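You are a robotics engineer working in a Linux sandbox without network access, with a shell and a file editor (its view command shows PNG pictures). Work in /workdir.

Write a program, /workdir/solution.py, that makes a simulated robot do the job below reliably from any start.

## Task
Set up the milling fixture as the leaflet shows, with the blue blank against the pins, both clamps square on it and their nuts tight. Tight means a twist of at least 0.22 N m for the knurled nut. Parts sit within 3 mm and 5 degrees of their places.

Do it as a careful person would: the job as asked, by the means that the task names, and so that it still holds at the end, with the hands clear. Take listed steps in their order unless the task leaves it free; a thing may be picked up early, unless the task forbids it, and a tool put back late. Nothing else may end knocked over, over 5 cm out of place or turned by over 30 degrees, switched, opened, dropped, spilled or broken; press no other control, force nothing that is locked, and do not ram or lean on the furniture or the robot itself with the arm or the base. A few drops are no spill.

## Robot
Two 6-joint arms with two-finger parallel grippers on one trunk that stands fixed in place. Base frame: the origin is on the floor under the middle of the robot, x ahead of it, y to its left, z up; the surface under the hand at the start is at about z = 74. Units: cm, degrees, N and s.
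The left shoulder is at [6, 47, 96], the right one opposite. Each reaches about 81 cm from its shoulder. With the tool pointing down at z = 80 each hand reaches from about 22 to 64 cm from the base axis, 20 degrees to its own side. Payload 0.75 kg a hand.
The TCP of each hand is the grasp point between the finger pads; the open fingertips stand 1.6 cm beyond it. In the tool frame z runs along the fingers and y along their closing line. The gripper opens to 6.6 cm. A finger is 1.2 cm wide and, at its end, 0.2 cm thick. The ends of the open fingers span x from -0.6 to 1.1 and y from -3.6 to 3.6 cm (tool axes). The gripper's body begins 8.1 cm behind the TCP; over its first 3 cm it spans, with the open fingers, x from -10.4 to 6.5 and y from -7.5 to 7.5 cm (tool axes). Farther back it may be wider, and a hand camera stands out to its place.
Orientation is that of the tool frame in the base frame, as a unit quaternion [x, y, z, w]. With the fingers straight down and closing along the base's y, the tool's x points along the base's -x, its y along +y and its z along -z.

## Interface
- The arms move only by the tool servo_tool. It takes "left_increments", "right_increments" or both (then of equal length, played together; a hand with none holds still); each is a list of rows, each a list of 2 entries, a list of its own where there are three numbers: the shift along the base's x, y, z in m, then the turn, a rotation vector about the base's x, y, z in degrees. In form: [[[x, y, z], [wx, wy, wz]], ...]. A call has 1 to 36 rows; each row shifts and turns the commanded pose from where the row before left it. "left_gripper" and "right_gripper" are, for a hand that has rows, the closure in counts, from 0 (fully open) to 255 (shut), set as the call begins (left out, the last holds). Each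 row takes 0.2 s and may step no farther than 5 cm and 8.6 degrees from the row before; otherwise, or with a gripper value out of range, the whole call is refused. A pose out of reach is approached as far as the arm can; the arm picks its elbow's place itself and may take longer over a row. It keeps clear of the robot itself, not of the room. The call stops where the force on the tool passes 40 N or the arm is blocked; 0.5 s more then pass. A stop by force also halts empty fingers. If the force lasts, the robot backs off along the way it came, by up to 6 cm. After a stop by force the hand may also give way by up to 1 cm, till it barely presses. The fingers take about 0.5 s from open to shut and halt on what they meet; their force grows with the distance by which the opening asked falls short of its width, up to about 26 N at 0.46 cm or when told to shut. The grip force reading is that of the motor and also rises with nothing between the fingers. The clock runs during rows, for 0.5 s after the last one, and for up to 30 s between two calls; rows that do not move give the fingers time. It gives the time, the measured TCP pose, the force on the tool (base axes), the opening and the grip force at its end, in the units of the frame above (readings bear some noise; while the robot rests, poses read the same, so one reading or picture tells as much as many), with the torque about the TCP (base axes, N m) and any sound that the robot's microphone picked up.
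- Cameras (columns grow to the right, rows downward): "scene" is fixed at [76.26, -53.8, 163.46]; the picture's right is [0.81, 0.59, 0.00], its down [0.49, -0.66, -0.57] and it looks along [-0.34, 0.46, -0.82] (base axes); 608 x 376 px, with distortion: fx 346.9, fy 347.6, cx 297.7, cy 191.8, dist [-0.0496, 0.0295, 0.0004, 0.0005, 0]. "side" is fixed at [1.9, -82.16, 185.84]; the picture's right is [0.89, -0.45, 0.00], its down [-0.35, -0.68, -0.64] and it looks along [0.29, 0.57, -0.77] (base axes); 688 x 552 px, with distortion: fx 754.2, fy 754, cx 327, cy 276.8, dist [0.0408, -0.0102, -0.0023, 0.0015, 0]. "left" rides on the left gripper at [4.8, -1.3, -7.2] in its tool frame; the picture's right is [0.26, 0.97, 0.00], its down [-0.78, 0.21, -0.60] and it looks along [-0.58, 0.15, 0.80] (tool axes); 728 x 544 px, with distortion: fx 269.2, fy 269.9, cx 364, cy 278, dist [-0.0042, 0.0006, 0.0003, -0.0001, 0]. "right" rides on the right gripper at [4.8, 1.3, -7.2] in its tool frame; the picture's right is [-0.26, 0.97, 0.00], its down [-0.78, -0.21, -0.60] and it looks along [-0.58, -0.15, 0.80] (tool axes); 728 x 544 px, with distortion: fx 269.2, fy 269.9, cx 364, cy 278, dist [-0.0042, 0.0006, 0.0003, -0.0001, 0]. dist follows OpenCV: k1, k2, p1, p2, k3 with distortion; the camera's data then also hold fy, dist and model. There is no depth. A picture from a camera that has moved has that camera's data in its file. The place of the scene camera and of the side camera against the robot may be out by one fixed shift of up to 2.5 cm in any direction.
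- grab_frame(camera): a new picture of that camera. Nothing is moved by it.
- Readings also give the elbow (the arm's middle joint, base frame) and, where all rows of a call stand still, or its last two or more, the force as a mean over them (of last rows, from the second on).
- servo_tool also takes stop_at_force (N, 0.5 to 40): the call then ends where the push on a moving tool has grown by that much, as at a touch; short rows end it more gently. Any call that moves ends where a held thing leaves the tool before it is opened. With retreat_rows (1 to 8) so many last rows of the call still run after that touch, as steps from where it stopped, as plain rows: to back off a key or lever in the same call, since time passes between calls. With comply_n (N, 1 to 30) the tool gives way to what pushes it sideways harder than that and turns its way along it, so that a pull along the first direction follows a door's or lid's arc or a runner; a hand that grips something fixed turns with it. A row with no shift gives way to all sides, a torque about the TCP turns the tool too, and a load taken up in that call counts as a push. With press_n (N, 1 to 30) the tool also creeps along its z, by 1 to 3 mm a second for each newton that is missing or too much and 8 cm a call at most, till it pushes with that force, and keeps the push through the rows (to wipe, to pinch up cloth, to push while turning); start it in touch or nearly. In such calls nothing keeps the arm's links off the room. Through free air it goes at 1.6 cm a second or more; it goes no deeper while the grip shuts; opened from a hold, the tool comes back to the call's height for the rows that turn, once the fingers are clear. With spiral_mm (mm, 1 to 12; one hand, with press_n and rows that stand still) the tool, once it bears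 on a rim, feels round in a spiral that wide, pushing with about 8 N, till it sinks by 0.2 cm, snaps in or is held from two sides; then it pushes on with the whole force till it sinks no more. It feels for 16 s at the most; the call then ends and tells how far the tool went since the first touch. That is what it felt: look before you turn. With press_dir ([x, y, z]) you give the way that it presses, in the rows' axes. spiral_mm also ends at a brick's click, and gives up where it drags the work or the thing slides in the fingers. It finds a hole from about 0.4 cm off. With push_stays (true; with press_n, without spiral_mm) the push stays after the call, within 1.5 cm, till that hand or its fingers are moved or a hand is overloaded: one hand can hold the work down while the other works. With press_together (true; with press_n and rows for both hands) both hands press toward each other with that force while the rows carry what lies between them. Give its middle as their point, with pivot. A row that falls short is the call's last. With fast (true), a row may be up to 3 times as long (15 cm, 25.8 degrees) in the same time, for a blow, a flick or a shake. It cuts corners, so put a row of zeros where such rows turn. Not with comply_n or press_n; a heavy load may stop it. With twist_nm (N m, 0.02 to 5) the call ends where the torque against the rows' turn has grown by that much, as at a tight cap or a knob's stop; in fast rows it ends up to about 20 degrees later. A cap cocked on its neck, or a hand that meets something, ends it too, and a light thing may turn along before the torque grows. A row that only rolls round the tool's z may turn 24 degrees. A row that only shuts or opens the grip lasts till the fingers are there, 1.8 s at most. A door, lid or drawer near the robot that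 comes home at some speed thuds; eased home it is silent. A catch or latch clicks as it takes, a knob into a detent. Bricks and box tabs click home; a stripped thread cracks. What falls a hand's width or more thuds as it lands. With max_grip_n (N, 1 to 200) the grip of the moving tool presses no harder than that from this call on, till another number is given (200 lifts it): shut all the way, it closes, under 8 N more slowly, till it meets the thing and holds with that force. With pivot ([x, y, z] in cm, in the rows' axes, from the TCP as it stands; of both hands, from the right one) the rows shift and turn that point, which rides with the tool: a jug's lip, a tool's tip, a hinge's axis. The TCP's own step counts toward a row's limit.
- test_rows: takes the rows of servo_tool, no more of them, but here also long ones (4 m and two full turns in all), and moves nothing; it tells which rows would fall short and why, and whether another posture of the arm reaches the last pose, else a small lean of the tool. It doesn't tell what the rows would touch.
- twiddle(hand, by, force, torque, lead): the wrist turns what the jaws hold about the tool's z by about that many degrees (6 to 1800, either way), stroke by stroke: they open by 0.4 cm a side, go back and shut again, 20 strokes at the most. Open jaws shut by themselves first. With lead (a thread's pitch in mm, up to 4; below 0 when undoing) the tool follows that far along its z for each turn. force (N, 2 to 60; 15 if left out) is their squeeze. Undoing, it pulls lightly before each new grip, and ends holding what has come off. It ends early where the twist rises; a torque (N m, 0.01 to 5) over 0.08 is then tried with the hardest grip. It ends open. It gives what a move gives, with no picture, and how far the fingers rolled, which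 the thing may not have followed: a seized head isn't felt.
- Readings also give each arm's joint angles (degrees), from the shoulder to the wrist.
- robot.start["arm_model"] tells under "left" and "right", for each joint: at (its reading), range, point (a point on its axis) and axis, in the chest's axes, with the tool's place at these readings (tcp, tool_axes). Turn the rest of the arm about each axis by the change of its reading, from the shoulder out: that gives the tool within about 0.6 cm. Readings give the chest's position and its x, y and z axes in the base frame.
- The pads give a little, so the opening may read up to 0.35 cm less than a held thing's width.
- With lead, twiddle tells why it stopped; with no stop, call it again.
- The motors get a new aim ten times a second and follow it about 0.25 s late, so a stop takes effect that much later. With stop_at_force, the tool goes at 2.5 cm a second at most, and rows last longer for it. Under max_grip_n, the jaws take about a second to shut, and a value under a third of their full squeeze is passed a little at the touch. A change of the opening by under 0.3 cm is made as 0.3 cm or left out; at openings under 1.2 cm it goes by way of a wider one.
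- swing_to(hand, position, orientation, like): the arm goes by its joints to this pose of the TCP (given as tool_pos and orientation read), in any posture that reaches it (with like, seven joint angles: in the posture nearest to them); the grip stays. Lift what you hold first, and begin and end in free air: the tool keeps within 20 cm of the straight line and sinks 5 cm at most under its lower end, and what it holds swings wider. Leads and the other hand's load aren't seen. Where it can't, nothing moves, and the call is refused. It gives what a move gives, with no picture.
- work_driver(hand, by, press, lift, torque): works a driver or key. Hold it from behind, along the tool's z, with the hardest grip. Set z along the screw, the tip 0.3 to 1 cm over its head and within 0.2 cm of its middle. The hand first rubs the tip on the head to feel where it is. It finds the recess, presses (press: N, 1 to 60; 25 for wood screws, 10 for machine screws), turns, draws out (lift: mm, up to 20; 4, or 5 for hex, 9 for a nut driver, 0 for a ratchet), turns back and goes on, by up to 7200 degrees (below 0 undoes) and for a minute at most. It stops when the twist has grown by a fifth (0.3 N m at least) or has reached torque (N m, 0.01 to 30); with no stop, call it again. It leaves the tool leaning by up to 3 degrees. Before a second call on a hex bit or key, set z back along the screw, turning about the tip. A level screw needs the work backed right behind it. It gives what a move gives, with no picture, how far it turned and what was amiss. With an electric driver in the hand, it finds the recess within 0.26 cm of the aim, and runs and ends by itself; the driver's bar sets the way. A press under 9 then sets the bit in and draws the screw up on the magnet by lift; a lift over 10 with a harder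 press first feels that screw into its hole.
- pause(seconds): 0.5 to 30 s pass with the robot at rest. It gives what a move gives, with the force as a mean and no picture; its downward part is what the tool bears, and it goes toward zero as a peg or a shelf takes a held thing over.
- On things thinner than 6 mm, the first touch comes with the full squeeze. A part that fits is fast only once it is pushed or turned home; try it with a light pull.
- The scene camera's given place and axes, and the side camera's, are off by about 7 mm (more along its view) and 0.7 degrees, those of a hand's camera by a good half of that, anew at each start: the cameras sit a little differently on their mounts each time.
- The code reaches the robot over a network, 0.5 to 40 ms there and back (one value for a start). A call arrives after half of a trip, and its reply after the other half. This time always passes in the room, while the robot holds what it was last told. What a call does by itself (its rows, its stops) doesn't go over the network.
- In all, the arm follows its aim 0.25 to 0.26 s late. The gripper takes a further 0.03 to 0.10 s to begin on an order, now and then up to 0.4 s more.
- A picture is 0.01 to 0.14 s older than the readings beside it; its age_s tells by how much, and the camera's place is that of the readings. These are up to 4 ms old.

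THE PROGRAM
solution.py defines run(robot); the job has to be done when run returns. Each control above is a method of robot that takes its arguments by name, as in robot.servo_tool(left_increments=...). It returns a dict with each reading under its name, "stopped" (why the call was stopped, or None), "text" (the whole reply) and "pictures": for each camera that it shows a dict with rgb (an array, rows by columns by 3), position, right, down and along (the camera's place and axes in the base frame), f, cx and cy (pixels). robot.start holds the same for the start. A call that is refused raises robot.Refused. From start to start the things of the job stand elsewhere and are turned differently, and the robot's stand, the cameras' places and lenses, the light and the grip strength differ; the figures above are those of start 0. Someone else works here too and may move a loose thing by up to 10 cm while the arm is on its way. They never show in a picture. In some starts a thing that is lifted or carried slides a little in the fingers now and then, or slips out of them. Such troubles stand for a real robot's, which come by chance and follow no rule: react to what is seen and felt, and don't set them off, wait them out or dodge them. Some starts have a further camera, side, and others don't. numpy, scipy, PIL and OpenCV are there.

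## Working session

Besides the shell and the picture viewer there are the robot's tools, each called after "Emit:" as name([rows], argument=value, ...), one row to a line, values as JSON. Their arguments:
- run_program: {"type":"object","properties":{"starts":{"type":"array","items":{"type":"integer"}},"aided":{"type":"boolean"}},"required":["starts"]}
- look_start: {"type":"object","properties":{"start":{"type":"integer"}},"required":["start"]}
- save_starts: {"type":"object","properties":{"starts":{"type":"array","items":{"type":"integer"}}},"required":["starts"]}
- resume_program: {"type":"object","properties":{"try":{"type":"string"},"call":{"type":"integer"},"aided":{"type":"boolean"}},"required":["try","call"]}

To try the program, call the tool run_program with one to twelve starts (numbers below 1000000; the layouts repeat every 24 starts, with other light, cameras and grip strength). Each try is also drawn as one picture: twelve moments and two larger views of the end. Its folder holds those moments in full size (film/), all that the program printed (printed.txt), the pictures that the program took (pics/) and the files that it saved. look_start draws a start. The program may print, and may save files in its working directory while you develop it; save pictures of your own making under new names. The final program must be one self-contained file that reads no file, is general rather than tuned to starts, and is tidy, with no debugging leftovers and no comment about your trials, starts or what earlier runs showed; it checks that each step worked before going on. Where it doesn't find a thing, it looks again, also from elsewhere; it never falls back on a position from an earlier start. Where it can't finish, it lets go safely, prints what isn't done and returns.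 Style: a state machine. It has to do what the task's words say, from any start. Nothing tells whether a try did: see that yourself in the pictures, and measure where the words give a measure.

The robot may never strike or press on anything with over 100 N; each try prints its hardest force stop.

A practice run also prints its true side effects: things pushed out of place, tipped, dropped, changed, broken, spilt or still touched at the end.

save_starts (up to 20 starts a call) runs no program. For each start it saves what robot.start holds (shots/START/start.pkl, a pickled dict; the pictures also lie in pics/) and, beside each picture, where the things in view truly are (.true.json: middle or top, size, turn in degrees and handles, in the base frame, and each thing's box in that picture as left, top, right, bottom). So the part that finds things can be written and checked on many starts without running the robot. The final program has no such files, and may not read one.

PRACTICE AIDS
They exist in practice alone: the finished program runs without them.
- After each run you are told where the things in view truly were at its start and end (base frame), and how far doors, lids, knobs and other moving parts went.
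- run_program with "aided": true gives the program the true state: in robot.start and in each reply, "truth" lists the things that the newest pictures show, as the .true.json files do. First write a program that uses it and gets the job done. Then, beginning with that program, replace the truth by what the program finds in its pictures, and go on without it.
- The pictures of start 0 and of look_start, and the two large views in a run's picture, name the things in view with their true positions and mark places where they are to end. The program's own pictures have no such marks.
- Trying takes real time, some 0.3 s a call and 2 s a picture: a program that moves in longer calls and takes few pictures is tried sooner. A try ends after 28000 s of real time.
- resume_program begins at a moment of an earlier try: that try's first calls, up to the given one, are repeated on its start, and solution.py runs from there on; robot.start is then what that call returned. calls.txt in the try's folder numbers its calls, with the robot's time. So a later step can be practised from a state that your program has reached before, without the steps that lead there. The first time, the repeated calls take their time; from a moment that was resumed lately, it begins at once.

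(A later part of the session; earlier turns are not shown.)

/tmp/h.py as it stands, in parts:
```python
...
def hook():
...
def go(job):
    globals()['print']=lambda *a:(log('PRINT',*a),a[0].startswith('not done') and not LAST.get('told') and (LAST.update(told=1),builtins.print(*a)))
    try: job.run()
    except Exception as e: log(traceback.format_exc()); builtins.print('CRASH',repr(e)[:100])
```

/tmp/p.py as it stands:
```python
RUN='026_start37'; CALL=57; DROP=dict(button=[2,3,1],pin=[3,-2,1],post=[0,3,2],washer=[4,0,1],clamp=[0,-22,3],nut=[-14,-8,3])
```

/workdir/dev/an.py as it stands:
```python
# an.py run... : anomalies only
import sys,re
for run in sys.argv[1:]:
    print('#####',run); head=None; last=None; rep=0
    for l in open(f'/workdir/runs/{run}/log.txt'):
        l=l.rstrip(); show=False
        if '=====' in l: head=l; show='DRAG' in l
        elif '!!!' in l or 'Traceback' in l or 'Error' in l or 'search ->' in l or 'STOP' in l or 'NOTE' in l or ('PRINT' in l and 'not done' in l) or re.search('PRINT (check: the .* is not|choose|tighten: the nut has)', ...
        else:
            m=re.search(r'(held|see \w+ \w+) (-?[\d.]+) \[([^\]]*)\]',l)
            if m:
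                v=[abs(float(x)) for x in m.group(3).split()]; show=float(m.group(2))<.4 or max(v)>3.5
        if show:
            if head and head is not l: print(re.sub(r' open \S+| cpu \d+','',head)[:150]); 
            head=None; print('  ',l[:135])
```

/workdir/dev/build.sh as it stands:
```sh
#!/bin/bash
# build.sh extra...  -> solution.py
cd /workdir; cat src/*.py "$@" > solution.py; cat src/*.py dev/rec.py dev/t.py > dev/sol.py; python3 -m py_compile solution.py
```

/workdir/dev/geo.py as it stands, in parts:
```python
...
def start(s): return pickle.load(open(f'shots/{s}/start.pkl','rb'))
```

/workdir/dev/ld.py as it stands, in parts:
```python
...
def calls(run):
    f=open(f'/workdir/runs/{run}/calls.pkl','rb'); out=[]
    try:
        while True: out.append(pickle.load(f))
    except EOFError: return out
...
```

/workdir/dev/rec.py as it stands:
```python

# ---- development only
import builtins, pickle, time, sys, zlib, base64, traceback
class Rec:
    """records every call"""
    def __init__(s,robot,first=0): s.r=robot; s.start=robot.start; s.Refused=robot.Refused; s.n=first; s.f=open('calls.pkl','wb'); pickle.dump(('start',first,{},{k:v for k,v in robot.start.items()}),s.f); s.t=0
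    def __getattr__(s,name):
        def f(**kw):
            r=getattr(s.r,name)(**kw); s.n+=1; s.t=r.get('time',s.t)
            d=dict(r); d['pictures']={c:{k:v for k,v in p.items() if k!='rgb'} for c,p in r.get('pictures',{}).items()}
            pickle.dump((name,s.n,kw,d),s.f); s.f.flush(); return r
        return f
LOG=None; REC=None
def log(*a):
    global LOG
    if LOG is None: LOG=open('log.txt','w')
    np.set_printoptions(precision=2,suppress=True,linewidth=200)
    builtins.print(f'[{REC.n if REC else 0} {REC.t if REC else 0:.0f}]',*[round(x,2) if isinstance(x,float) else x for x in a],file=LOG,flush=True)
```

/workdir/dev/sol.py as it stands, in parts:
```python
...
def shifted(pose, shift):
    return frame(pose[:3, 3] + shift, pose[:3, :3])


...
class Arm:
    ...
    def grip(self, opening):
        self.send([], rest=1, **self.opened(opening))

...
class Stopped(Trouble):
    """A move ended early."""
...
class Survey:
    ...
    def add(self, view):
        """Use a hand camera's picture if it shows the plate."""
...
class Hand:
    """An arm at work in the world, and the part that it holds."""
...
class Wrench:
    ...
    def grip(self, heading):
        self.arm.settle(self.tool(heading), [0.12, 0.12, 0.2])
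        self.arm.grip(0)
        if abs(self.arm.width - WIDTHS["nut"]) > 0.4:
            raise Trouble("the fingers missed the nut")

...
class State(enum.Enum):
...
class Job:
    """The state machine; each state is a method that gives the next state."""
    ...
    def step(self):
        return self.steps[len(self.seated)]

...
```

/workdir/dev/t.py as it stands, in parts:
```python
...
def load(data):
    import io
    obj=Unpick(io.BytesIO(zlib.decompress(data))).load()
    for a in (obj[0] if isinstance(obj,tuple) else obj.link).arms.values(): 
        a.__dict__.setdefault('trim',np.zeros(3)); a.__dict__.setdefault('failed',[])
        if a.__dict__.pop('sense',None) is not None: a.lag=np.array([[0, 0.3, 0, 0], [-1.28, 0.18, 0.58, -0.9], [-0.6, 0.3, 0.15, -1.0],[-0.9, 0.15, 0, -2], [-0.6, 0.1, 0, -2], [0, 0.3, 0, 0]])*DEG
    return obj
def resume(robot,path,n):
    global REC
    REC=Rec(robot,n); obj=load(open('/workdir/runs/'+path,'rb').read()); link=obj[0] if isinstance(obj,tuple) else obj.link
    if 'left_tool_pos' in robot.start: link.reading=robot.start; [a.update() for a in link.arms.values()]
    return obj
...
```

```bash
cd /workdir; cat >> dev/t.py <<'E'
def resume_any(robot,cands):
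    """cands: (run, call, ...) ; picks the one whose recorded time matches"""
    best=None
    for c in cands:
        f=open(f'/workdir/runs/{c[0]}/calls.pkl','rb'); t=None
        try:
            while True:
                name,n,kw,r=pickle.load(f)
                if n<=c[1] and 'time' in r: t=r
        except EOFError: pass
        d=abs(t['time']-robot.start.get('time',t['time']))+sum(np.abs(np.array(t[k])-robot.start[k]).sum() for k in ('left_tool_pos','right_tool_pos') if k in robot.start)
        if 'pictures' in robot.start and robot.start['pictures']:
            p=list(robot.start['pictures'].values())[0]; q=list(r_at(c).get('pictures',{}).values())
            d+=abs(p['f']-q[0]['f'])*100 if q else 1e3
        if best is None or d<best[0]: best=(d,c)
    c=best[1]; return resume(robot,f'{c[0]}/state_{c[1]:04d}.pkz',c[1]),c
def r_at(c):
    f=open(f'/workdir/runs/{c[0]}/calls.pkl','rb')
    while True:
        name,n,kw,r=pickle.load(f)
        if n==c[1]: return r
E
cat > dev/x31.py <<'E'
def run(robot):
    job,c=resume_any(robot,CANDS); DROP=c[2]; hook(); done=set(); tr=Hand.travel; log(c)
    def travel(h,goal,**k):
        if h.part and job.state is State.PLACE and h.part.kind in DROP and h.part.kind not in done and job.plan.place is job.step[1]:
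            done.add(h.part.kind); tr(h,shifted(goal,np.array(DROP[h.part.kind])),**k); h.arm.grip(h.arm.width+1.5); h.arm.grip(0); log('NOTE DROPPED',h.part.kind); raise Stopped('dropped on purpose')
        return tr(h,goal,**k)
    Hand.travel=travel; ch=Job.choose
    Job.choose=lambda j:State.DONE if len(j.seated)>=c[3] else ch(j)
    go(job)
E
sed '/^def run(robot):/,$d' dev/hook.py > /tmp/h.py; ls runs/026_start41/state_* | head -1;  ls runs/026_start39/state_* runs/026_start40/state_*| xargs -n1 basename | tr '\n' ' '
echo "CANDS=[('026_start37',58,dict(button=[2,3,1],pin=[3,-2,1],post=[0,3,2]),9),('026_start39',101,{},3),('026_start40',185,{},6)]" > /tmp/p.py; bash dev/build.sh dev/rec.py dev/t.py /tmp/h.py /tmp/p.py dev/x31.py
```

```text
runs/026_start41/state_0056.pkz
state_0056.pkz state_0058.pkz state_0064.pkz state_0079.pkz state_0094.pkz state_0101.pkz state_0132.pkz state_0163.pkz state_0194.pkz state_0225.pkz state_0056.pkz state_0070.pkz state_0085.pkz state_0099.pkz state_0115.pkz state_0130.pkz state_0154.pkz state_0170.pkz state_0176.pkz state_0179.pkz state_0185.pkz state_0191.pkz state_0221.pkz state_0251.pkz state_0281.pkz 
```

Emit:
resume_program(try="026_start37", call=58)

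```text
start 37: the program ran to its end; ended at 745 s after 285 calls; force stops 0; side effects: none; picture: runs/027_start37/film.png
truly, at the start (base frame, cm): rest button middle [53.7, 24.4, 75.3], turned 143.0 degrees; rest button middle [54.4, 43.0, 75.3], turned 53.0 degrees; rest button middle [59.8, 36.5, 75.3], turned 162.0 degrees; locating pin middle [28.9, 43.0, 75.8], turned 142.0 degrees; locating pin middle [44.7, 27.5, 75.8], turned -120.0 degrees; locating pin middle [33.9, 24.3, 75.8], turned -54.0 degrees; heel post middle [30.7, 31.3, 75.9], turned 81.0 degrees; heel post middle [29.4, 20.9, 75.9], turned 118.0 degrees; blued blank middle [55.1, -22.0, 74.6], turned 168.0 degrees; strap clamp middle [42.8, -5.3, 74.6], turned -66.0 degrees; thick washer middle [31.4, -16.6, 75.9], turned -78.0 degrees; strap clamp middle [52.5, -14.3, 74.6], turned -112.0 degrees; thick washer middle [32.6, -22.5, 75.9], turned -78.0 degrees; knurled nut middle [48.1, -34.9, 74.8], turned 51.0 degrees; knurled nut middle [54.4, -33.1, 74.8], turned -51.0 degrees; washer board middle [32.0, -19.5, 75.0], turned -78.0 degrees
truly, at the end (base frame, cm): rest button middle [47.5, 17.8, 77.0], turned 160.0 degrees; rest button middle [42.0, 10.0, 76.3], turned 8.0 degrees; rest button middle [44.0, 14.0, 76.3], turned 176.0 degrees; locating pin middle [28.9, 43.0, 75.8], turned 142.0 degrees; locating pin middle [44.7, 27.5, 75.8], turned -120.0 degrees; locating pin middle [33.9, 24.3, 75.8], turned -54.0 degrees; heel post middle [30.7, 31.3, 75.9], turned 81.0 degrees; heel post middle [29.4, 20.9, 75.9], turned 118.0 degrees; blued blank middle [55.1, -22.0, 74.6], turned 168.0 degrees; strap clamp middle [42.8, -5.3, 74.6], turned -66.0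 degrees; thick washer middle [31.4, -16.6, 75.9], turned -78.0 degrees; strap clamp middle [52.5, -14.3, 74.6], turned -112.0 degrees; thick washer middle [32.6, -22.5, 75.9], turned -78.0 degrees; knurled nut middle [48.1, -34.9, 74.8], turned 51.0 degrees; knurled nut middle [54.4, -33.1, 74.8], turned -51.0 degrees; pin stand middle [44.0, 37.0, 75.1], turned -90.0 degrees
not done: a button is not in its place
```

Emit:
resume_program(try="026_start39", call=101)

```text
start 39: the program ran to its end; ended at 557 s after 153 calls; force stops 0; side effects: none; picture: runs/028_start39/film.png
truly, at the start (base frame, cm): rest button middle [31.7, 1.4, 75.3], turned -172.0 degrees; rest button middle [54.2, 2.8, 75.3], turned -40.0 degrees; rest button middle [44.1, 13.3, 75.3], turned 22.0 degrees; locating pin middle [55.2, 29.8, 75.8], turned -98.0 degrees; locating pin middle [55.4, 14.3, 75.8], turned 55.0 degrees; locating pin middle [34.9, 21.1, 76.6], turned -107.0 degrees; heel post middle [55.5, 9.9, 75.9], turned 33.0 degrees; heel post middle [38.1, 12.1, 75.9], turned -49.0 degrees; blued blank middle [68.8, -35.9, 74.6], turned 53.0 degrees; strap clamp middle [58.1, -12.0, 74.6], turned 0.0 degrees; thick washer middle [41.3, -22.0, 75.9], turned -93.0 degrees; strap clamp middle [53.6, -19.6, 74.6], turned -84.0 degrees; thick washer middle [41.1, -28.0, 75.9], turned -93.0 degrees; knurled nut middle [33.7, -32.3, 74.8], turned -118.0 degrees; knurled nut middle [53.9, -36.4, 74.8], turned -83.0 degrees; pin stand middle [36.3, 25.4, 75.1], turned -107.0 degrees
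truly, at the end (base frame, cm): rest button middle [44.0, -1.0, 76.3], turned 145.0 degrees; rest button middle [57.6, -2.4, 74.7], turned 33.0 degrees; rest button middle [42.0, -5.0, 76.3], turned -15.0 degrees; locating pin middle [55.2, 29.8, 75.8], turned -98.0 degrees; locating pin middle [55.4, 14.3, 75.8], turned 55.0 degrees; locating pin middle [34.9, 21.1, 76.6], turned -107.0 degrees; heel post middle [55.5, 9.9, 75.9], turned 33.0 degrees; heel post middle [38.1, 12.1, 75.9], turned -49.0 degrees; blued blank middle [68.8, -35.9, 74.6], turned 53.0 degrees; strap clamp middle [58.1, -12.0, 74.6], turned 0.0 degrees; thick washer middle [41.3, -22.0, 75.9], turned -93.0 degrees; strap clamp middle [53.6, -19.6, 74.6], turned -84.0 degrees; thick washer middle [41.1, -28.0, 75.9], turned -93.0 degrees; knurled nut middle [33.7, -32.3, 74.8], turned -118.0 degrees; knurled nut middle [53.9, -36.4, 74.8], turned -83.0 degrees; pin stand middle [36.3, 25.4, 75.1], turned -107.0 degrees
not done: a button is not in its place
```

Emit:
resume_program(try="026_start40", call=185)

```text
start 40: the program ran to its end; ended at 361 s after 51 calls; force stops 0; side effects: none; picture: runs/029_start40/film.png
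truly, at the start (base frame, cm): rest button middle [62.8, 20.8, 75.3], turned -160.0 degrees; rest button middle [61.9, 8.2, 75.3], turned 47.0 degrees; rest button middle [33.3, 17.8, 75.3], turned -34.0 degrees; locating pin middle [37.9, 43.7, 76.6], turned -115.0 degrees; locating pin middle [26.7, 45.3, 74.7], turned -112.0 degrees; locating pin middle [38.3, 23.6, 75.8], turned 33.0 degrees; heel post middle [35.5, 27.3, 75.9], turned 41.0 degrees; heel post middle [28.3, 3.9, 75.9], turned 51.0 degrees; blued blank middle [60.0, -13.4, 74.6], turned 89.0 degrees; strap clamp middle [43.4, -9.0, 74.6], turned 66.0 degrees; thick washer middle [31.8, -9.8, 75.9], turned -96.0 degrees; strap clamp middle [45.8, -19.8, 74.6], turned -100.0 degrees; thick washer middle [31.2, -15.8, 75.9], turned -96.0 degrees; knurled nut middle [42.7, -28.5, 74.8], turned -56.0 degrees; knurled nut middle [52.3, -28.2, 74.8], turned -40.0 degrees; washer board middle [31.5, -12.8, 75.0], turned -96.0 degrees
truly, at the end (base frame, cm): rest button middle [44.0, 6.0, 76.3], turned -165.0 degrees; rest button middle [42.0, 10.0, 76.3], turned 91.0 degrees; rest button middle [44.0, 14.0, 76.3], turned -12.0 degrees; locating pin middle [40.0, 16.0, 76.8], turned 141.0 degrees; locating pin middle [40.0, 4.0, 76.8], turned 59.0 degrees; locating pin middle [42.0, 18.0, 76.8], turned 93.0 degrees; heel post middle [35.5, 27.3, 75.9], turned 41.0 degrees; heel post middle [28.3, 3.9, 75.9], turned 51.0 degrees; blued blank middle [60.0, -13.4, 74.6], turned 89.0 degrees; strap clamp middle [43.4, -9.0, 74.6], turned 66.0 degrees; thick washer middle [31.8, -9.8, 75.9], turned -96.0 degrees; strap clamp middle [45.8, -19.8, 74.6], turned -100.0 degrees; thick washer middle [31.2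, -15.8, 75.9], turned -96.0 degrees; knurled nut middle [42.7, -28.5, 74.8], turned -56.0 degrees; knurled nut middle [52.3, -28.2, 74.8], turned -40.0 degrees; washer board middle [31.5, -12.8, 75.0], turned -96.0 degrees
```

```bash
cd /workdir; for r in 027_start37 028_start39; do python3 dev/an.py $r | grep -v "not done" | cut -c1-190 | head -34; done; cut -c1-170 runs/029_start40/log.txt | head -30
```

```text
##### 027_start37
[58 0] ===== 0 button [53.6  24.18 75.41] left cost 1.0 pick [53.7  23.81 77.13] h-75 l0 drop [44.22 13.71 78.45] h-15 l0 
   [67 96] NOTE DROPPED button
   [67 96] !!! TROUBLE place dropped on purpose
   [116 159]  NOTE on top plate [] cpu 39
   [122 198]  NOTE on top stand [] cpu 21
   [122 198] search -> CHOOSE [44.85  9.8  76.4 ] [('button', 54.2, 42.8, 75.4), ('button', 59.6, 36.2, 75.4)]
[122 198] ===== 0 button [59.64 36.21 75.43] left cost 1.0 pick [60.01 36.12 77.15] h-15 l0 drop [44.24 13.81 78.45] h-0 l0 
   [131 233]  held 0.35 [-0.4  0.2 -0.2] [-0.1  3.  -0. ] trim [ 0.2  0.  -0.1] w 1.25 [0.34]
[138 240] ===== 1 button [54.23 42.78 75.43] left cost 1.0 pick [54.61 42.78 77.16] h-0 l0 drop [42.12  9.54 78.45] h-45 l0 
   [145 254]  held 0.39 [ 0.1  0.1 -0. ] [-0.   3.2 -0. ] trim [ 0.2  0.4 -0.2] w 1.22 [0.4]
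   [192 311]  NOTE on top plate [] cpu 42
   [198 350]  NOTE on top stand [] cpu 21
   [198 350] !!! TROUBLE search no button is to be seen
   [240 431]  NOTE on top plate [] cpu 45
   [246 470]  NOTE on top stand [] cpu 21
   [246 470] !!! TROUBLE search no button is to be seen
   [288 552]  NOTE on top plate [] cpu 45
   [294 592]  NOTE on top stand [] cpu 22
   [294 592] !!! TROUBLE search no button is to be seen
   [336 673]  NOTE on top plate [] cpu 43
   [342 712]  NOTE on top stand [] cpu 20
   [342 712] !!! TROUBLE search no button is to be seen
##### 028_start39
   [148 235]  NOTE on top plate [] cpu 42
   [155 277]  NOTE on top stand [] cpu 20
   [155 277] !!! TROUBLE search no button is to be seen
   [197 358]  NOTE on top plate [] cpu 41
   [204 400]  NOTE on top stand [] cpu 22
   [204 400] !!! TROUBLE search no button is to be seen
   [246 481]  NOTE on top plate [] cpu 41
   [253 523]  NOTE on top stand [] cpu 22
   [253 523] !!! TROUBLE search no button is to be seen
[185 0] ('026_start40', 185, {}, 6)
[191 287] search -> CHOOSE [45.47  9.82 76.36] [('pin', 29.8, 5.7, 74.7)]
[191 287] ===== 5 pin [29.81  5.75 74.68] right cost 14.9 open 5.0/5.0 pick [29.82  5.88 75.79] h44 l15 drop [ 39.55 -13.17  75.56] h23 l-15 RELAY cpu 7
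[194 303]  see PICK pin 0.53 [-0.1 -0.5  0.9] -1.1 trim [0. 0. 0.]
[197 307]  took NOTE rough [0.5 0.3 0.5] w 3.5
[200 312]  held 0.00 [-0. -0. -0.] [0. 0. 0.] trim [0. 0. 0.] w 3.5 
[203 315]  aligned [-0.6 -0.3 -0.2] [-0. -0.  0.] F [-3.2 -4.   0.9]
[204 317]  brought [-0.3 -0.3  4.7] [-0.1 -0.   0.2] F [-4.5 -5.2  7.2]
[207 319]  see CHECK pin 0.35 [-2.6 -0.2  0.9] 1.3 trim [0. 0. 0.]
[207 319] ===== 5 pin [ 38.78 -13.5   74.75] right cost 1.9 open 2.8/2.5 pick [ 39.25 -14.58  76.01] h114 l40 drop [39.22  3.53 78.37] h-165 l-50  cpu 0
[209 326]  see PICK pin 0.60 [ 0.5  0.  -0.7] -0.4 trim [0. 0. 0.]
[211 329]  took [-0.4  0.6  0.3] w 1.26
[215 339]  held 0.38 [-2.3  0.4  3. ] [-0.1 -1.6 -0.1] trim [-0.7  0.1 -0.4] w 1.26 [0.38]
[217 341]  aligned [-1.1 -0.1  0.4] [-0.1 -0.3 -0. ] F [-0.3  1.4 -3.6]
[218 342]  brought [ 0.5 -0.5  0.7] [-0.1 -0.5 -0. ] F [-0.5 -3.4  2.2]
[219 342]  held 0.43 [1.9 0.1 0.2] [ 0.  13.9  0. ] trim [-0.7  0.2 -0. ] w 1.26 
[221 343]  held 0.48 [ 0.   0.2 -1. ] [-0.2 -3.1 -0.2] trim [-0.7 -0.1 -0.3] w 1.26 
[224 349]  aligned [-1.   0.7  0. ] [-0.2 -0.2  0. ] F [-2.  -4.1  0.7]
[225 350]  brought [ 0.1 -0.6  4.2] [-0.4 -0.7  0. ] F [-1.7 -3.2  6.1]
[227 351]  held 0.61 [ 0.   0.1 -2.9] [ 0.1 -9.1  0.1] trim [-0.7  0.   0.1] w 1.26 
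[230 357]  aligned [-0.7  0.1  0.9] [-0.2 -0.4  0. ] F [-1.6 -2.4 -1.1]
[231 358]  brought [ 0.  -1.3 -0. ] [-0.4 -0.5 -0. ] F [-2.  -4.3  2.5]
[232 358]  held 0.58 [-0.1  0.1  0. ] [-0.  -0.3 -0. ] trim [-0.8 -0.3 -0.3] w 1.26 
[233 359]  brought [ 0.  -1.7  0.7] [-0.5 -0.3  0. ] F [-1.5 -4.7  1.4]
[233 359]  entered [ 0.  -1.7  4.2] [-0.5 -0.3  0. ] F [-1.5 -4.7  1.4]
[236 361]  see PLACED1 pin 0.55 [-0.   0.  -0.4] 0.0
```

```bash
cd /workdir; ls; ls src dev; wc -l src/*; ls runs | tail -12
```

```text
__pycache__
dev
pics
runs
shots
solution.py
src
start0
dev:
an.py
base.py
build.sh
cal.pkl
cal.py
cl.py
dry.py
geo.py
hook.py
ins.py
l00.png
l03.png
l20.png
l23.png
lag.py
lag2.py
lag3.py
lay.py
lay2.py
ld.py
m.png
m2.png
mock.py
mont.py
rec.py
sheet.py
sol.py
summ.py
summ2.py
t.py
t1.py
t10.py
t11.py
t12.py
t13.py
t14.py
t15.py
t16.py
t2.py
t3.py
t30.py
t31.py
t32.py
t33.py
t34.py
t35.py
t36.py
t37.py
t4.py
t5.py
t6.py
t7.py
t8.py
t9.py
vis.py
w
x1.py
x2.py
x3.py
x30.py
x31.py
x4.py
x5.py
x6.py
x7.py
x8.py

src:
00_head.py
10_arm.py
20_plate.py
30_shapes.py
40_world.py
42_find.py
45_scout.py
50_plan.py
55_handle.py
57_screw.py
60_job.py
  105 src/00_head.py
  268 src/10_arm.py
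  225 src/20_plate.py
  301 src/30_shapes.py
  110 src/40_world.py
  209 src/42_find.py
   57 src/45_scout.py
  257 src/50_plan.py
  192 src/55_handle.py
   79 src/57_screw.py
  356 src/60_job.py
 2159 total
025_start27
026_start36
026_start37
026_start38
026_start39
026_start40
026_start41
026_start42
026_start43
027_start37
028_start39
029_start40
```

```bash
cd /workdir; cat src/00_head.py src/10_arm.py
```

```text
"""Sets up the milling fixture: rest buttons, locating pins, heel posts, blank, clamps, washers, nuts.

Lengths are in cm and angles in radians; poses are 4 x 4 matrices in the base frame.
"""
import collections
import enum
import functools
import itertools
import time
from dataclasses import dataclass

import cv2
import numpy as np
from scipy.optimize import least_squares
from scipy.spatial import ConvexHull

cv2.setNumThreads(1)
DEG = np.pi / 180
UP = np.array([0.0, 0.0, 1.0])


class Trouble(Exception):
    """A step did not work as expected."""


# ---------------------------------------------------------------- geometry

def rot(vector):
    return cv2.Rodrigues(np.asarray(vector, float))[0]


def rotvec(matrix):
    return cv2.Rodrigues(np.ascontiguousarray(matrix[:3, :3]))[0].ravel()


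def rot_y(angle):
    c, s = np.cos(angle), np.sin(angle)
    return np.array([[c, 0, s], [0, 1, 0], [-s, 0, c]])


def rot_z(angle):
    c, s = np.cos(angle), np.sin(angle)
    return np.array([[c, -s, 0], [s, c, 0], [0, 0, 1]])


def frame(position=(0, 0, 0), rotation=np.eye(3)):
    pose = np.eye(4)
    pose[:3, :3], pose[:3, 3] = rotation, position
    return pose


def inverse(pose):
    return frame(-pose[:3, :3].T @ pose[:3, 3], pose[:3, :3].T)


def carry(pose, points):
    return np.asarray(points, float) @ pose[:3, :3].T + pose[:3, 3]


def shifted(pose, shift):
    return frame(pose[:3, 3] + shift, pose[:3, :3])


def twist(start, end):
    """The shift and the turn that lead from one pose to another."""
    return np.r_[end[:3, 3] - start[:3, 3], rotvec(end[:3, :3] @ start[:3, :3].T)]


def twisted(pose, step):
    return frame(pose[:3, 3] + step[:3], rot(step[3:]) @ pose[:3, :3])


def tool_frame(position, heading, lean):
    """Fingers down, closing level and across the heading, tips leaning out along the heading."""
    return frame(position, rot_z(heading) @ rot_y(np.pi - lean))


def heading_of(tool):
    return np.arctan2(-tool[0, 1], tool[1, 1])


def from_axes(position, axes):
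    u, _, v = np.linalg.svd(np.array(axes, float).T)
    return frame(position, u @ v)


def from_quaternion(position, quaternion):
    *axis, w = quaternion
    size = np.linalg.norm(axis)
    return frame(position, rot(np.array(axis) / max(size, 1e-9) * 2 * np.arctan2(size, w)))


def to_quaternion(pose):
    vector = rotvec(pose)
    angle = np.linalg.norm(vector)
    return [*(vector / max(angle, 1e-9) * np.sin(angle / 2)), np.cos(angle / 2)]


def wrap(angle, period=2 * np.pi):
    return (angle + period / 2) % period - period / 2


def unit(vector):
    return vector / np.maximum(np.linalg.norm(vector, axis=-1, keepdims=True), 1e-9)


# ---------------------------------------------------------------- arms

UPPER_ARM, FOREARM, HAND = np.array([5.957, 0, 30.007]), 30.0, 19.98
ELBOW_STRAIGHT = np.arctan2(UPPER_ARM[0], UPPER_ARM[2])
JOINT_LOW = np.array([-170, -95, 30, -120, 12, -165]) * DEG
JOINT_HIGH = np.array([170, 66, 165, 120, 120, 165]) * DEG
FULL_OPENING, FINGERTIP = 6.6, np.array([0.38, 0, 1.3])


def chain(shoulder, q):
    """The tool's pose, and a point on and the direction of each joint's axis."""
    base = rot_z(q[0])
    upper = base @ rot_y(q[1])
    fore = upper @ rot_y(q[2])
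    rolled = fore @ rot_z(q[3])
    tool = rolled @ rot_y(q[4]) @ rot_z(q[5])
    elbow = shoulder + upper @ UPPER_ARM
    wrist = elbow + fore[:, 2] * FOREARM
    points = np.array([shoulder, shoulder, elbow, wrist, wrist, wrist])
    axes = np.array([UP, base[:, 1], base[:, 1], fore[:, 2], rolled[:, 1], tool[:, 2]])
    return frame(wrist + tool[:, 2] * HAND, tool), points, axes


def jacobian(shoulder, q):
    tool, points, axes = chain(shoulder, q)
    return np.vstack([np.cross(axes, tool[:3, 3] - points).T, axes.T])


def joints_at(shoulder, pose):
    """The elbow-up joint angles for a tool pose, or None where it is out of reach."""
    wrist = pose[:3, 3] - pose[:3, 2] * HAND - shoulder
    upper = np.linalg.norm(UPPER_ARM)
    cos = (wrist @ wrist - upper ** 2 - FOREARM ** 2) / (2 * upper * FOREARM)
    if abs(cos) > 1:
        return None
    bend, swing = np.arccos(cos), np.arctan2(wrist[1], wrist[0])
    lift = np.arctan2(np.hypot(*wrist[:2]), wrist[2]) - np.arctan2(FOREARM * np.sin(bend), upper + FOREARM * cos)
    m = (rot_z(swing) @ rot_y(lift + bend)).T @ pose[:3, :3]
    return np.array([swing, lift - ELBOW_STRAIGHT, bend + ELBOW_STRAIGHT, np.arctan2(m[1, 2], m[0, 2]),
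                     np.arccos(np.clip(m[2, 2], -1, 1)), np.arctan2(m[2, 1], -m[2, 0])])


class Arm:
    """One arm, steered by its joints. It learns how far each soft joint stays behind its command."""

    def __init__(self, link, side):
        self.link, self.side = link, side
        start = link.reading
        model, picture = start["arm_model"][side], start["pictures"][side]
        chest = np.array(start["chest position"])
        self.shoulder = np.round(chest + model["point"][1], 1)
        tool = from_axes(chest + model["tcp"], model["tool_axes"])
        tool[:3, 3] = start[side + "_tool_pos"]
        self.nominal_mount = inverse(tool) @ camera_pose(picture)
        self.mount = self.nominal_mount.copy()
        self.offsets, self.footing, self.trim = np.zeros(6), np.eye(4), np.zeros(3)
        self.wood = None
        self.aim = tool
        self.in_step = False
        self.load = 0.0
        self.failed = []
        # Per joint, the lag by its own weight, by friction, by friction under weight, and per kg carried.
        self.lag = np.array([[0, 0.3, 0, 0], [-1.28, 0.18, 0.58, -0.9], [-0.6, 0.3, 0.15, -1.0],
                             [-0.9, 0.15, 0, -2], [-0.6, 0.1, 0, -2], [0, 0.3, 0, 0]]) * DEG
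        self.lag_doubt = np.array([np.diag(np.square([0.12, 0.07, 0.07, 0.5]) * DEG ** 2)] * 6)
        self.q = None
        self.update()

    # ----- readings

    def update(self):
        """Merge the rounded readings into one set of joint angles."""
        reading, side = self.link.reading, self.side
        mirror = -1 if side == "left" else 1
        read = np.array(reading[side + "_joint angles"])[[0, 1, 3, 4, 5, 6]] * [mirror, 1, 1, mirror, 1, mirror] * DEG
        tool = from_quaternion(reading[side + "_tool_pos"], reading[side + "_orientation"])
        weight = 1 / np.r_[[0.008] * 3, [0.04 * DEG] * 3]
        design = np.vstack([jacobian(self.shoulder, read) * weight[:, None], np.eye(6) / (0.03 * DEG)])
        miss = np.r_[twist(chain(self.shoulder, read)[0], tool) * weight, np.zeros(6)]
        self.q = read + np.linalg.lstsq(design, miss, rcond=None)[0]
        self.width = reading[side + "_width"]
        self.torque = reading[side + "_ft_torque"][2]

    def pose_at(self, q):
        return shifted(self.footing @ chain(self.shoulder, q + self.offsets)[0], self.trim)

    @property
    def pose(self):
        return self.pose_at(self.q)

    def solve(self, pose, slack=0.0):
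        """The joint readings that put the tool truly at a pose, or None."""
        q = joints_at(self.shoulder, inverse(self.footing) @ shifted(pose, -self.trim))
        if q is None:
            return None
        q = q - self.offsets
        return q if np.all((q > JOINT_LOW - slack) & (q < JOINT_HIGH + slack)) else None

    def need(self, pose, slack=6 * DEG):
        q = self.solve(pose, slack)
        if q is None:
            raise Trouble(f"a pose is out of the {self.side} arm's reach")
        return q

    def bearing(self, position):
        return np.arctan2(position[1] - self.shoulder[1], position[0] - self.shoulder[0])

    # ----- the lag of the joints

    def levers(self, q, sense):
        tool, points, axes = chain(self.shoulder, q)
        masses = np.array([points[2], points[3], tool[:3, 3] - 11 * tool[:3, 2], tool[:3, 3]])
        lever = -np.cross(axes[None], masses[:, None] - points[None])[..., 2]
        lever[0, 2:] = lever[1, 3:] = 0
        own = np.array([0.9, 0.6, 1.0, 0]) @ lever / [1, 100, 55, 12, 12, 12]
        carried = self.load * lever[3] / [1, 55, 35, 20, 20, 20]
        return np.stack([own, sense, sense * np.abs(own + 0.7 * carried), carried], axis=1)

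    def lag_at(self, q, sense):
        return (self.levers(q, sense) * self.lag).sum(axis=1)

    def learn_lag(self, sense, slid):
        seen = joints_at(self.shoulder, self.aim) - self.q
        for j, x in enumerate(self.levers(self.q, sense)):
            if slid[j]:
                spread = self.lag_doubt[j] @ x
                gain = spread / (x @ spread + (0.25 * DEG) ** 2)
                self.lag[j] += gain * np.clip(seen[j] - x @ self.lag[j], -0.8 * DEG, 0.8 * DEG)
                self.lag_doubt[j] -= np.outer(gain, spread)

    # ----- commands

    def send(self, commands, rest=0, **options):
        """Play commanded joint angles as rows."""
        rows = []
        for q in commands:
            pose = chain(self.shoulder, q)[0]
            step = twist(self.aim, pose)
            count = int(max(np.linalg.norm(step[:3]) / 4.9, np.linalg.norm(step[3:]) / (8.5 * DEG))) + 1
            rows += [[list(step[:3] / count / 100), list(step[3:] / count / DEG)]] * count
            self.aim = pose
        rows += [[[0, 0, 0], [0, 0, 0]]] * rest
        for first in range(0, len(rows), 36):
            reply = self.link.call("servo_tool", **{self.side + "_increments": rows[first:first + 36]}, **options)
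            reason = reply["stopped"] or next((text for name, text in reply.items() if "out of reach" in name), None)
            if reason:
                self.in_step = False
                raise Stopped(reason)

    def get_in_step(self):
        """Give the arm an absolute command, so that the commanded pose is known again."""
        self.aim = chain(self.shoulder, self.q + self.lag_at(self.q, np.zeros(6)))[0]
        self.link.call("swing_to", hand=self.side, position=list(self.aim[:3, 3]), orientation=to_quaternion(self.aim),
                       like=list(self.link.reading[self.side + "_joint angles"]))
        self.in_step = True

    def follow(self, path, free=True, **options):
        """Go through joint readings, one a row, each commanded ahead by the lag."""
        if not self.in_step:
            self.get_in_step()
        start, commands, last, sense = self.q, [], self.q, np.zeros(6)
        for q in path:
            moves = np.abs(q - last) > 0.06 * DEG
            sense, last = np.where(moves, np.sign(q - last), sense), np.where(moves, q, last)
            commands.append(q + self.lag_at(q, sense))
        self.send(commands, **options)
        if free:
            self.learn_lag(sense, (self.q - start) * sense > 0.5 * DEG)

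    def way(self, start, pose, pace, straight):
        """Joint readings, one a row, that lead from others to a pose: straight for the tool, or even in the joints."""
        first, goal = self.pose_at(start), self.need(pose)
        step = twist(first, pose)
        turn = max(np.linalg.norm(step[3:]), np.abs(goal - start).max())
        rows = max(np.linalg.norm(step[:3]) / pace, turn / (min(pace, 4) * 2 * DEG))
        count = int(rows) + (2 if rows > 0.6 else 1) + (rows > 3)
        speeds = np.minimum(np.minimum(np.arange(1, count + 1) * 0.55, np.arange(count, 0, -1) * 0.35), 1)
        fractions = np.cumsum(speeds) / speeds.sum()
        if straight:
            return [self.need(twisted(first, step * fraction), 15 * DEG) for fraction in fractions]
        return [start + (goal - start) * fraction for fraction in fractions]

    def swing(self, pose, pace=4.0, **options):
        self.follow(self.way(self.q, pose, pace, False), **options)

    def line(self, pose, pace=1.5, **options):
        self.follow(self.way(self.q, pose, pace, True), **options)

    def raised(self, pose, height, back=0.0):
        """A pose lifted to a height, and drawn toward the shoulder by at least so much or until it is in reach."""
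        inward = unit((self.shoulder - pose[:3, 3]) * [1, 1, 0])
        for more in np.arange(0, 12, 0.5):
            result = shifted(pose, max(0, height - pose[2, 3]) * UP + (back + more) * inward)
            if self.solve(result, 3 * DEG) is not None:
                return result
        return shifted(pose, max(0, height - pose[2, 3]) * UP)

    def settle(self, pose, within, tries=2):
        """Aim anew until the fingertips are within so much of their place along each base axis."""
        for _ in range(tries):
            if np.all(np.abs(carry(pose, FINGERTIP) - carry(self.pose, FINGERTIP)) < within):
                break
            self.follow([self.need(pose)], free=False)

    def opened(self, opening):
        """The option that sets the fingers as a call begins."""
        return {self.side + "_gripper": round(float(np.clip(255 * (1 - opening / FULL_OPENING), 0, 255)))}

    def grip(self, opening):
        self.send([], rest=1, **self.opened(opening))

    def press(self, force, stroke=None, **options):
        """Let the robot push the tool down, then on along a stroke; the commanded pose is then no longer known."""
        rows = [[[0, 0, 0], [0, 0, 0]]] * 2
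        if stroke is not None:
            count = int(np.linalg.norm(stroke) / 0.6) + 1
            rows = rows * 3 + [[list(stroke / count / 100), [0, 0, 0]]] * count
        self.in_step = False
        self.link.call("servo_tool", **{self.side + "_increments": rows}, press_n=force, press_dir=[0, 0, -1], **options)

    # ----- the hand's camera

    def adjust(self, errors):
        """Take on the errors of the joints' readings, of the camera's mount and of the shoulder's place."""
        self.offsets, self.mount = errors[:6], twisted(self.nominal_mount, errors[6:12])
        self.footing = moved(np.eye(4), np.r_[errors[12:], 0], self.shoulder)

    def true_camera(self, nominal):
        return self.pose_at(joints_at(self.shoulder, nominal @ inverse(self.nominal_mount))) @ self.mount

    def look(self):
        time.sleep(0.25)
        view = View(self.link.picture(self.side))
        view.arm, view.opening = self, self.width
        return self.place(view)

    def place(self, view):
        """Give a picture the pose that the best known errors imply."""
        view.pose = self.true_camera(view.nominal)
        view.tool = view.pose @ inverse(self.mount)
        view.fingers = fingers_at(view.tool, view.opening)
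        return view


class Stopped(Trouble):
    """A move ended early."""


class Link:
    """Passes calls to the robot and keeps both arms' readings fresh."""

    def __init__(self, robot):
        self.robot, self.reading = robot, robot.start
        self.arms = {side: Arm(self, side) for side in ("left", "right")}

    def call(self, name, **arguments):
        try:
            self.reading = getattr(self.robot, name)(**arguments)
        except self.robot.Refused as refusal:
            raise Trouble(f"{name} was refused: {refusal}") from refusal
        for arm in self.arms.values():
            arm.update()
        return self.reading

    def picture(self, camera):
        return self.robot.grab_frame(camera=camera)["pictures"][camera]
```

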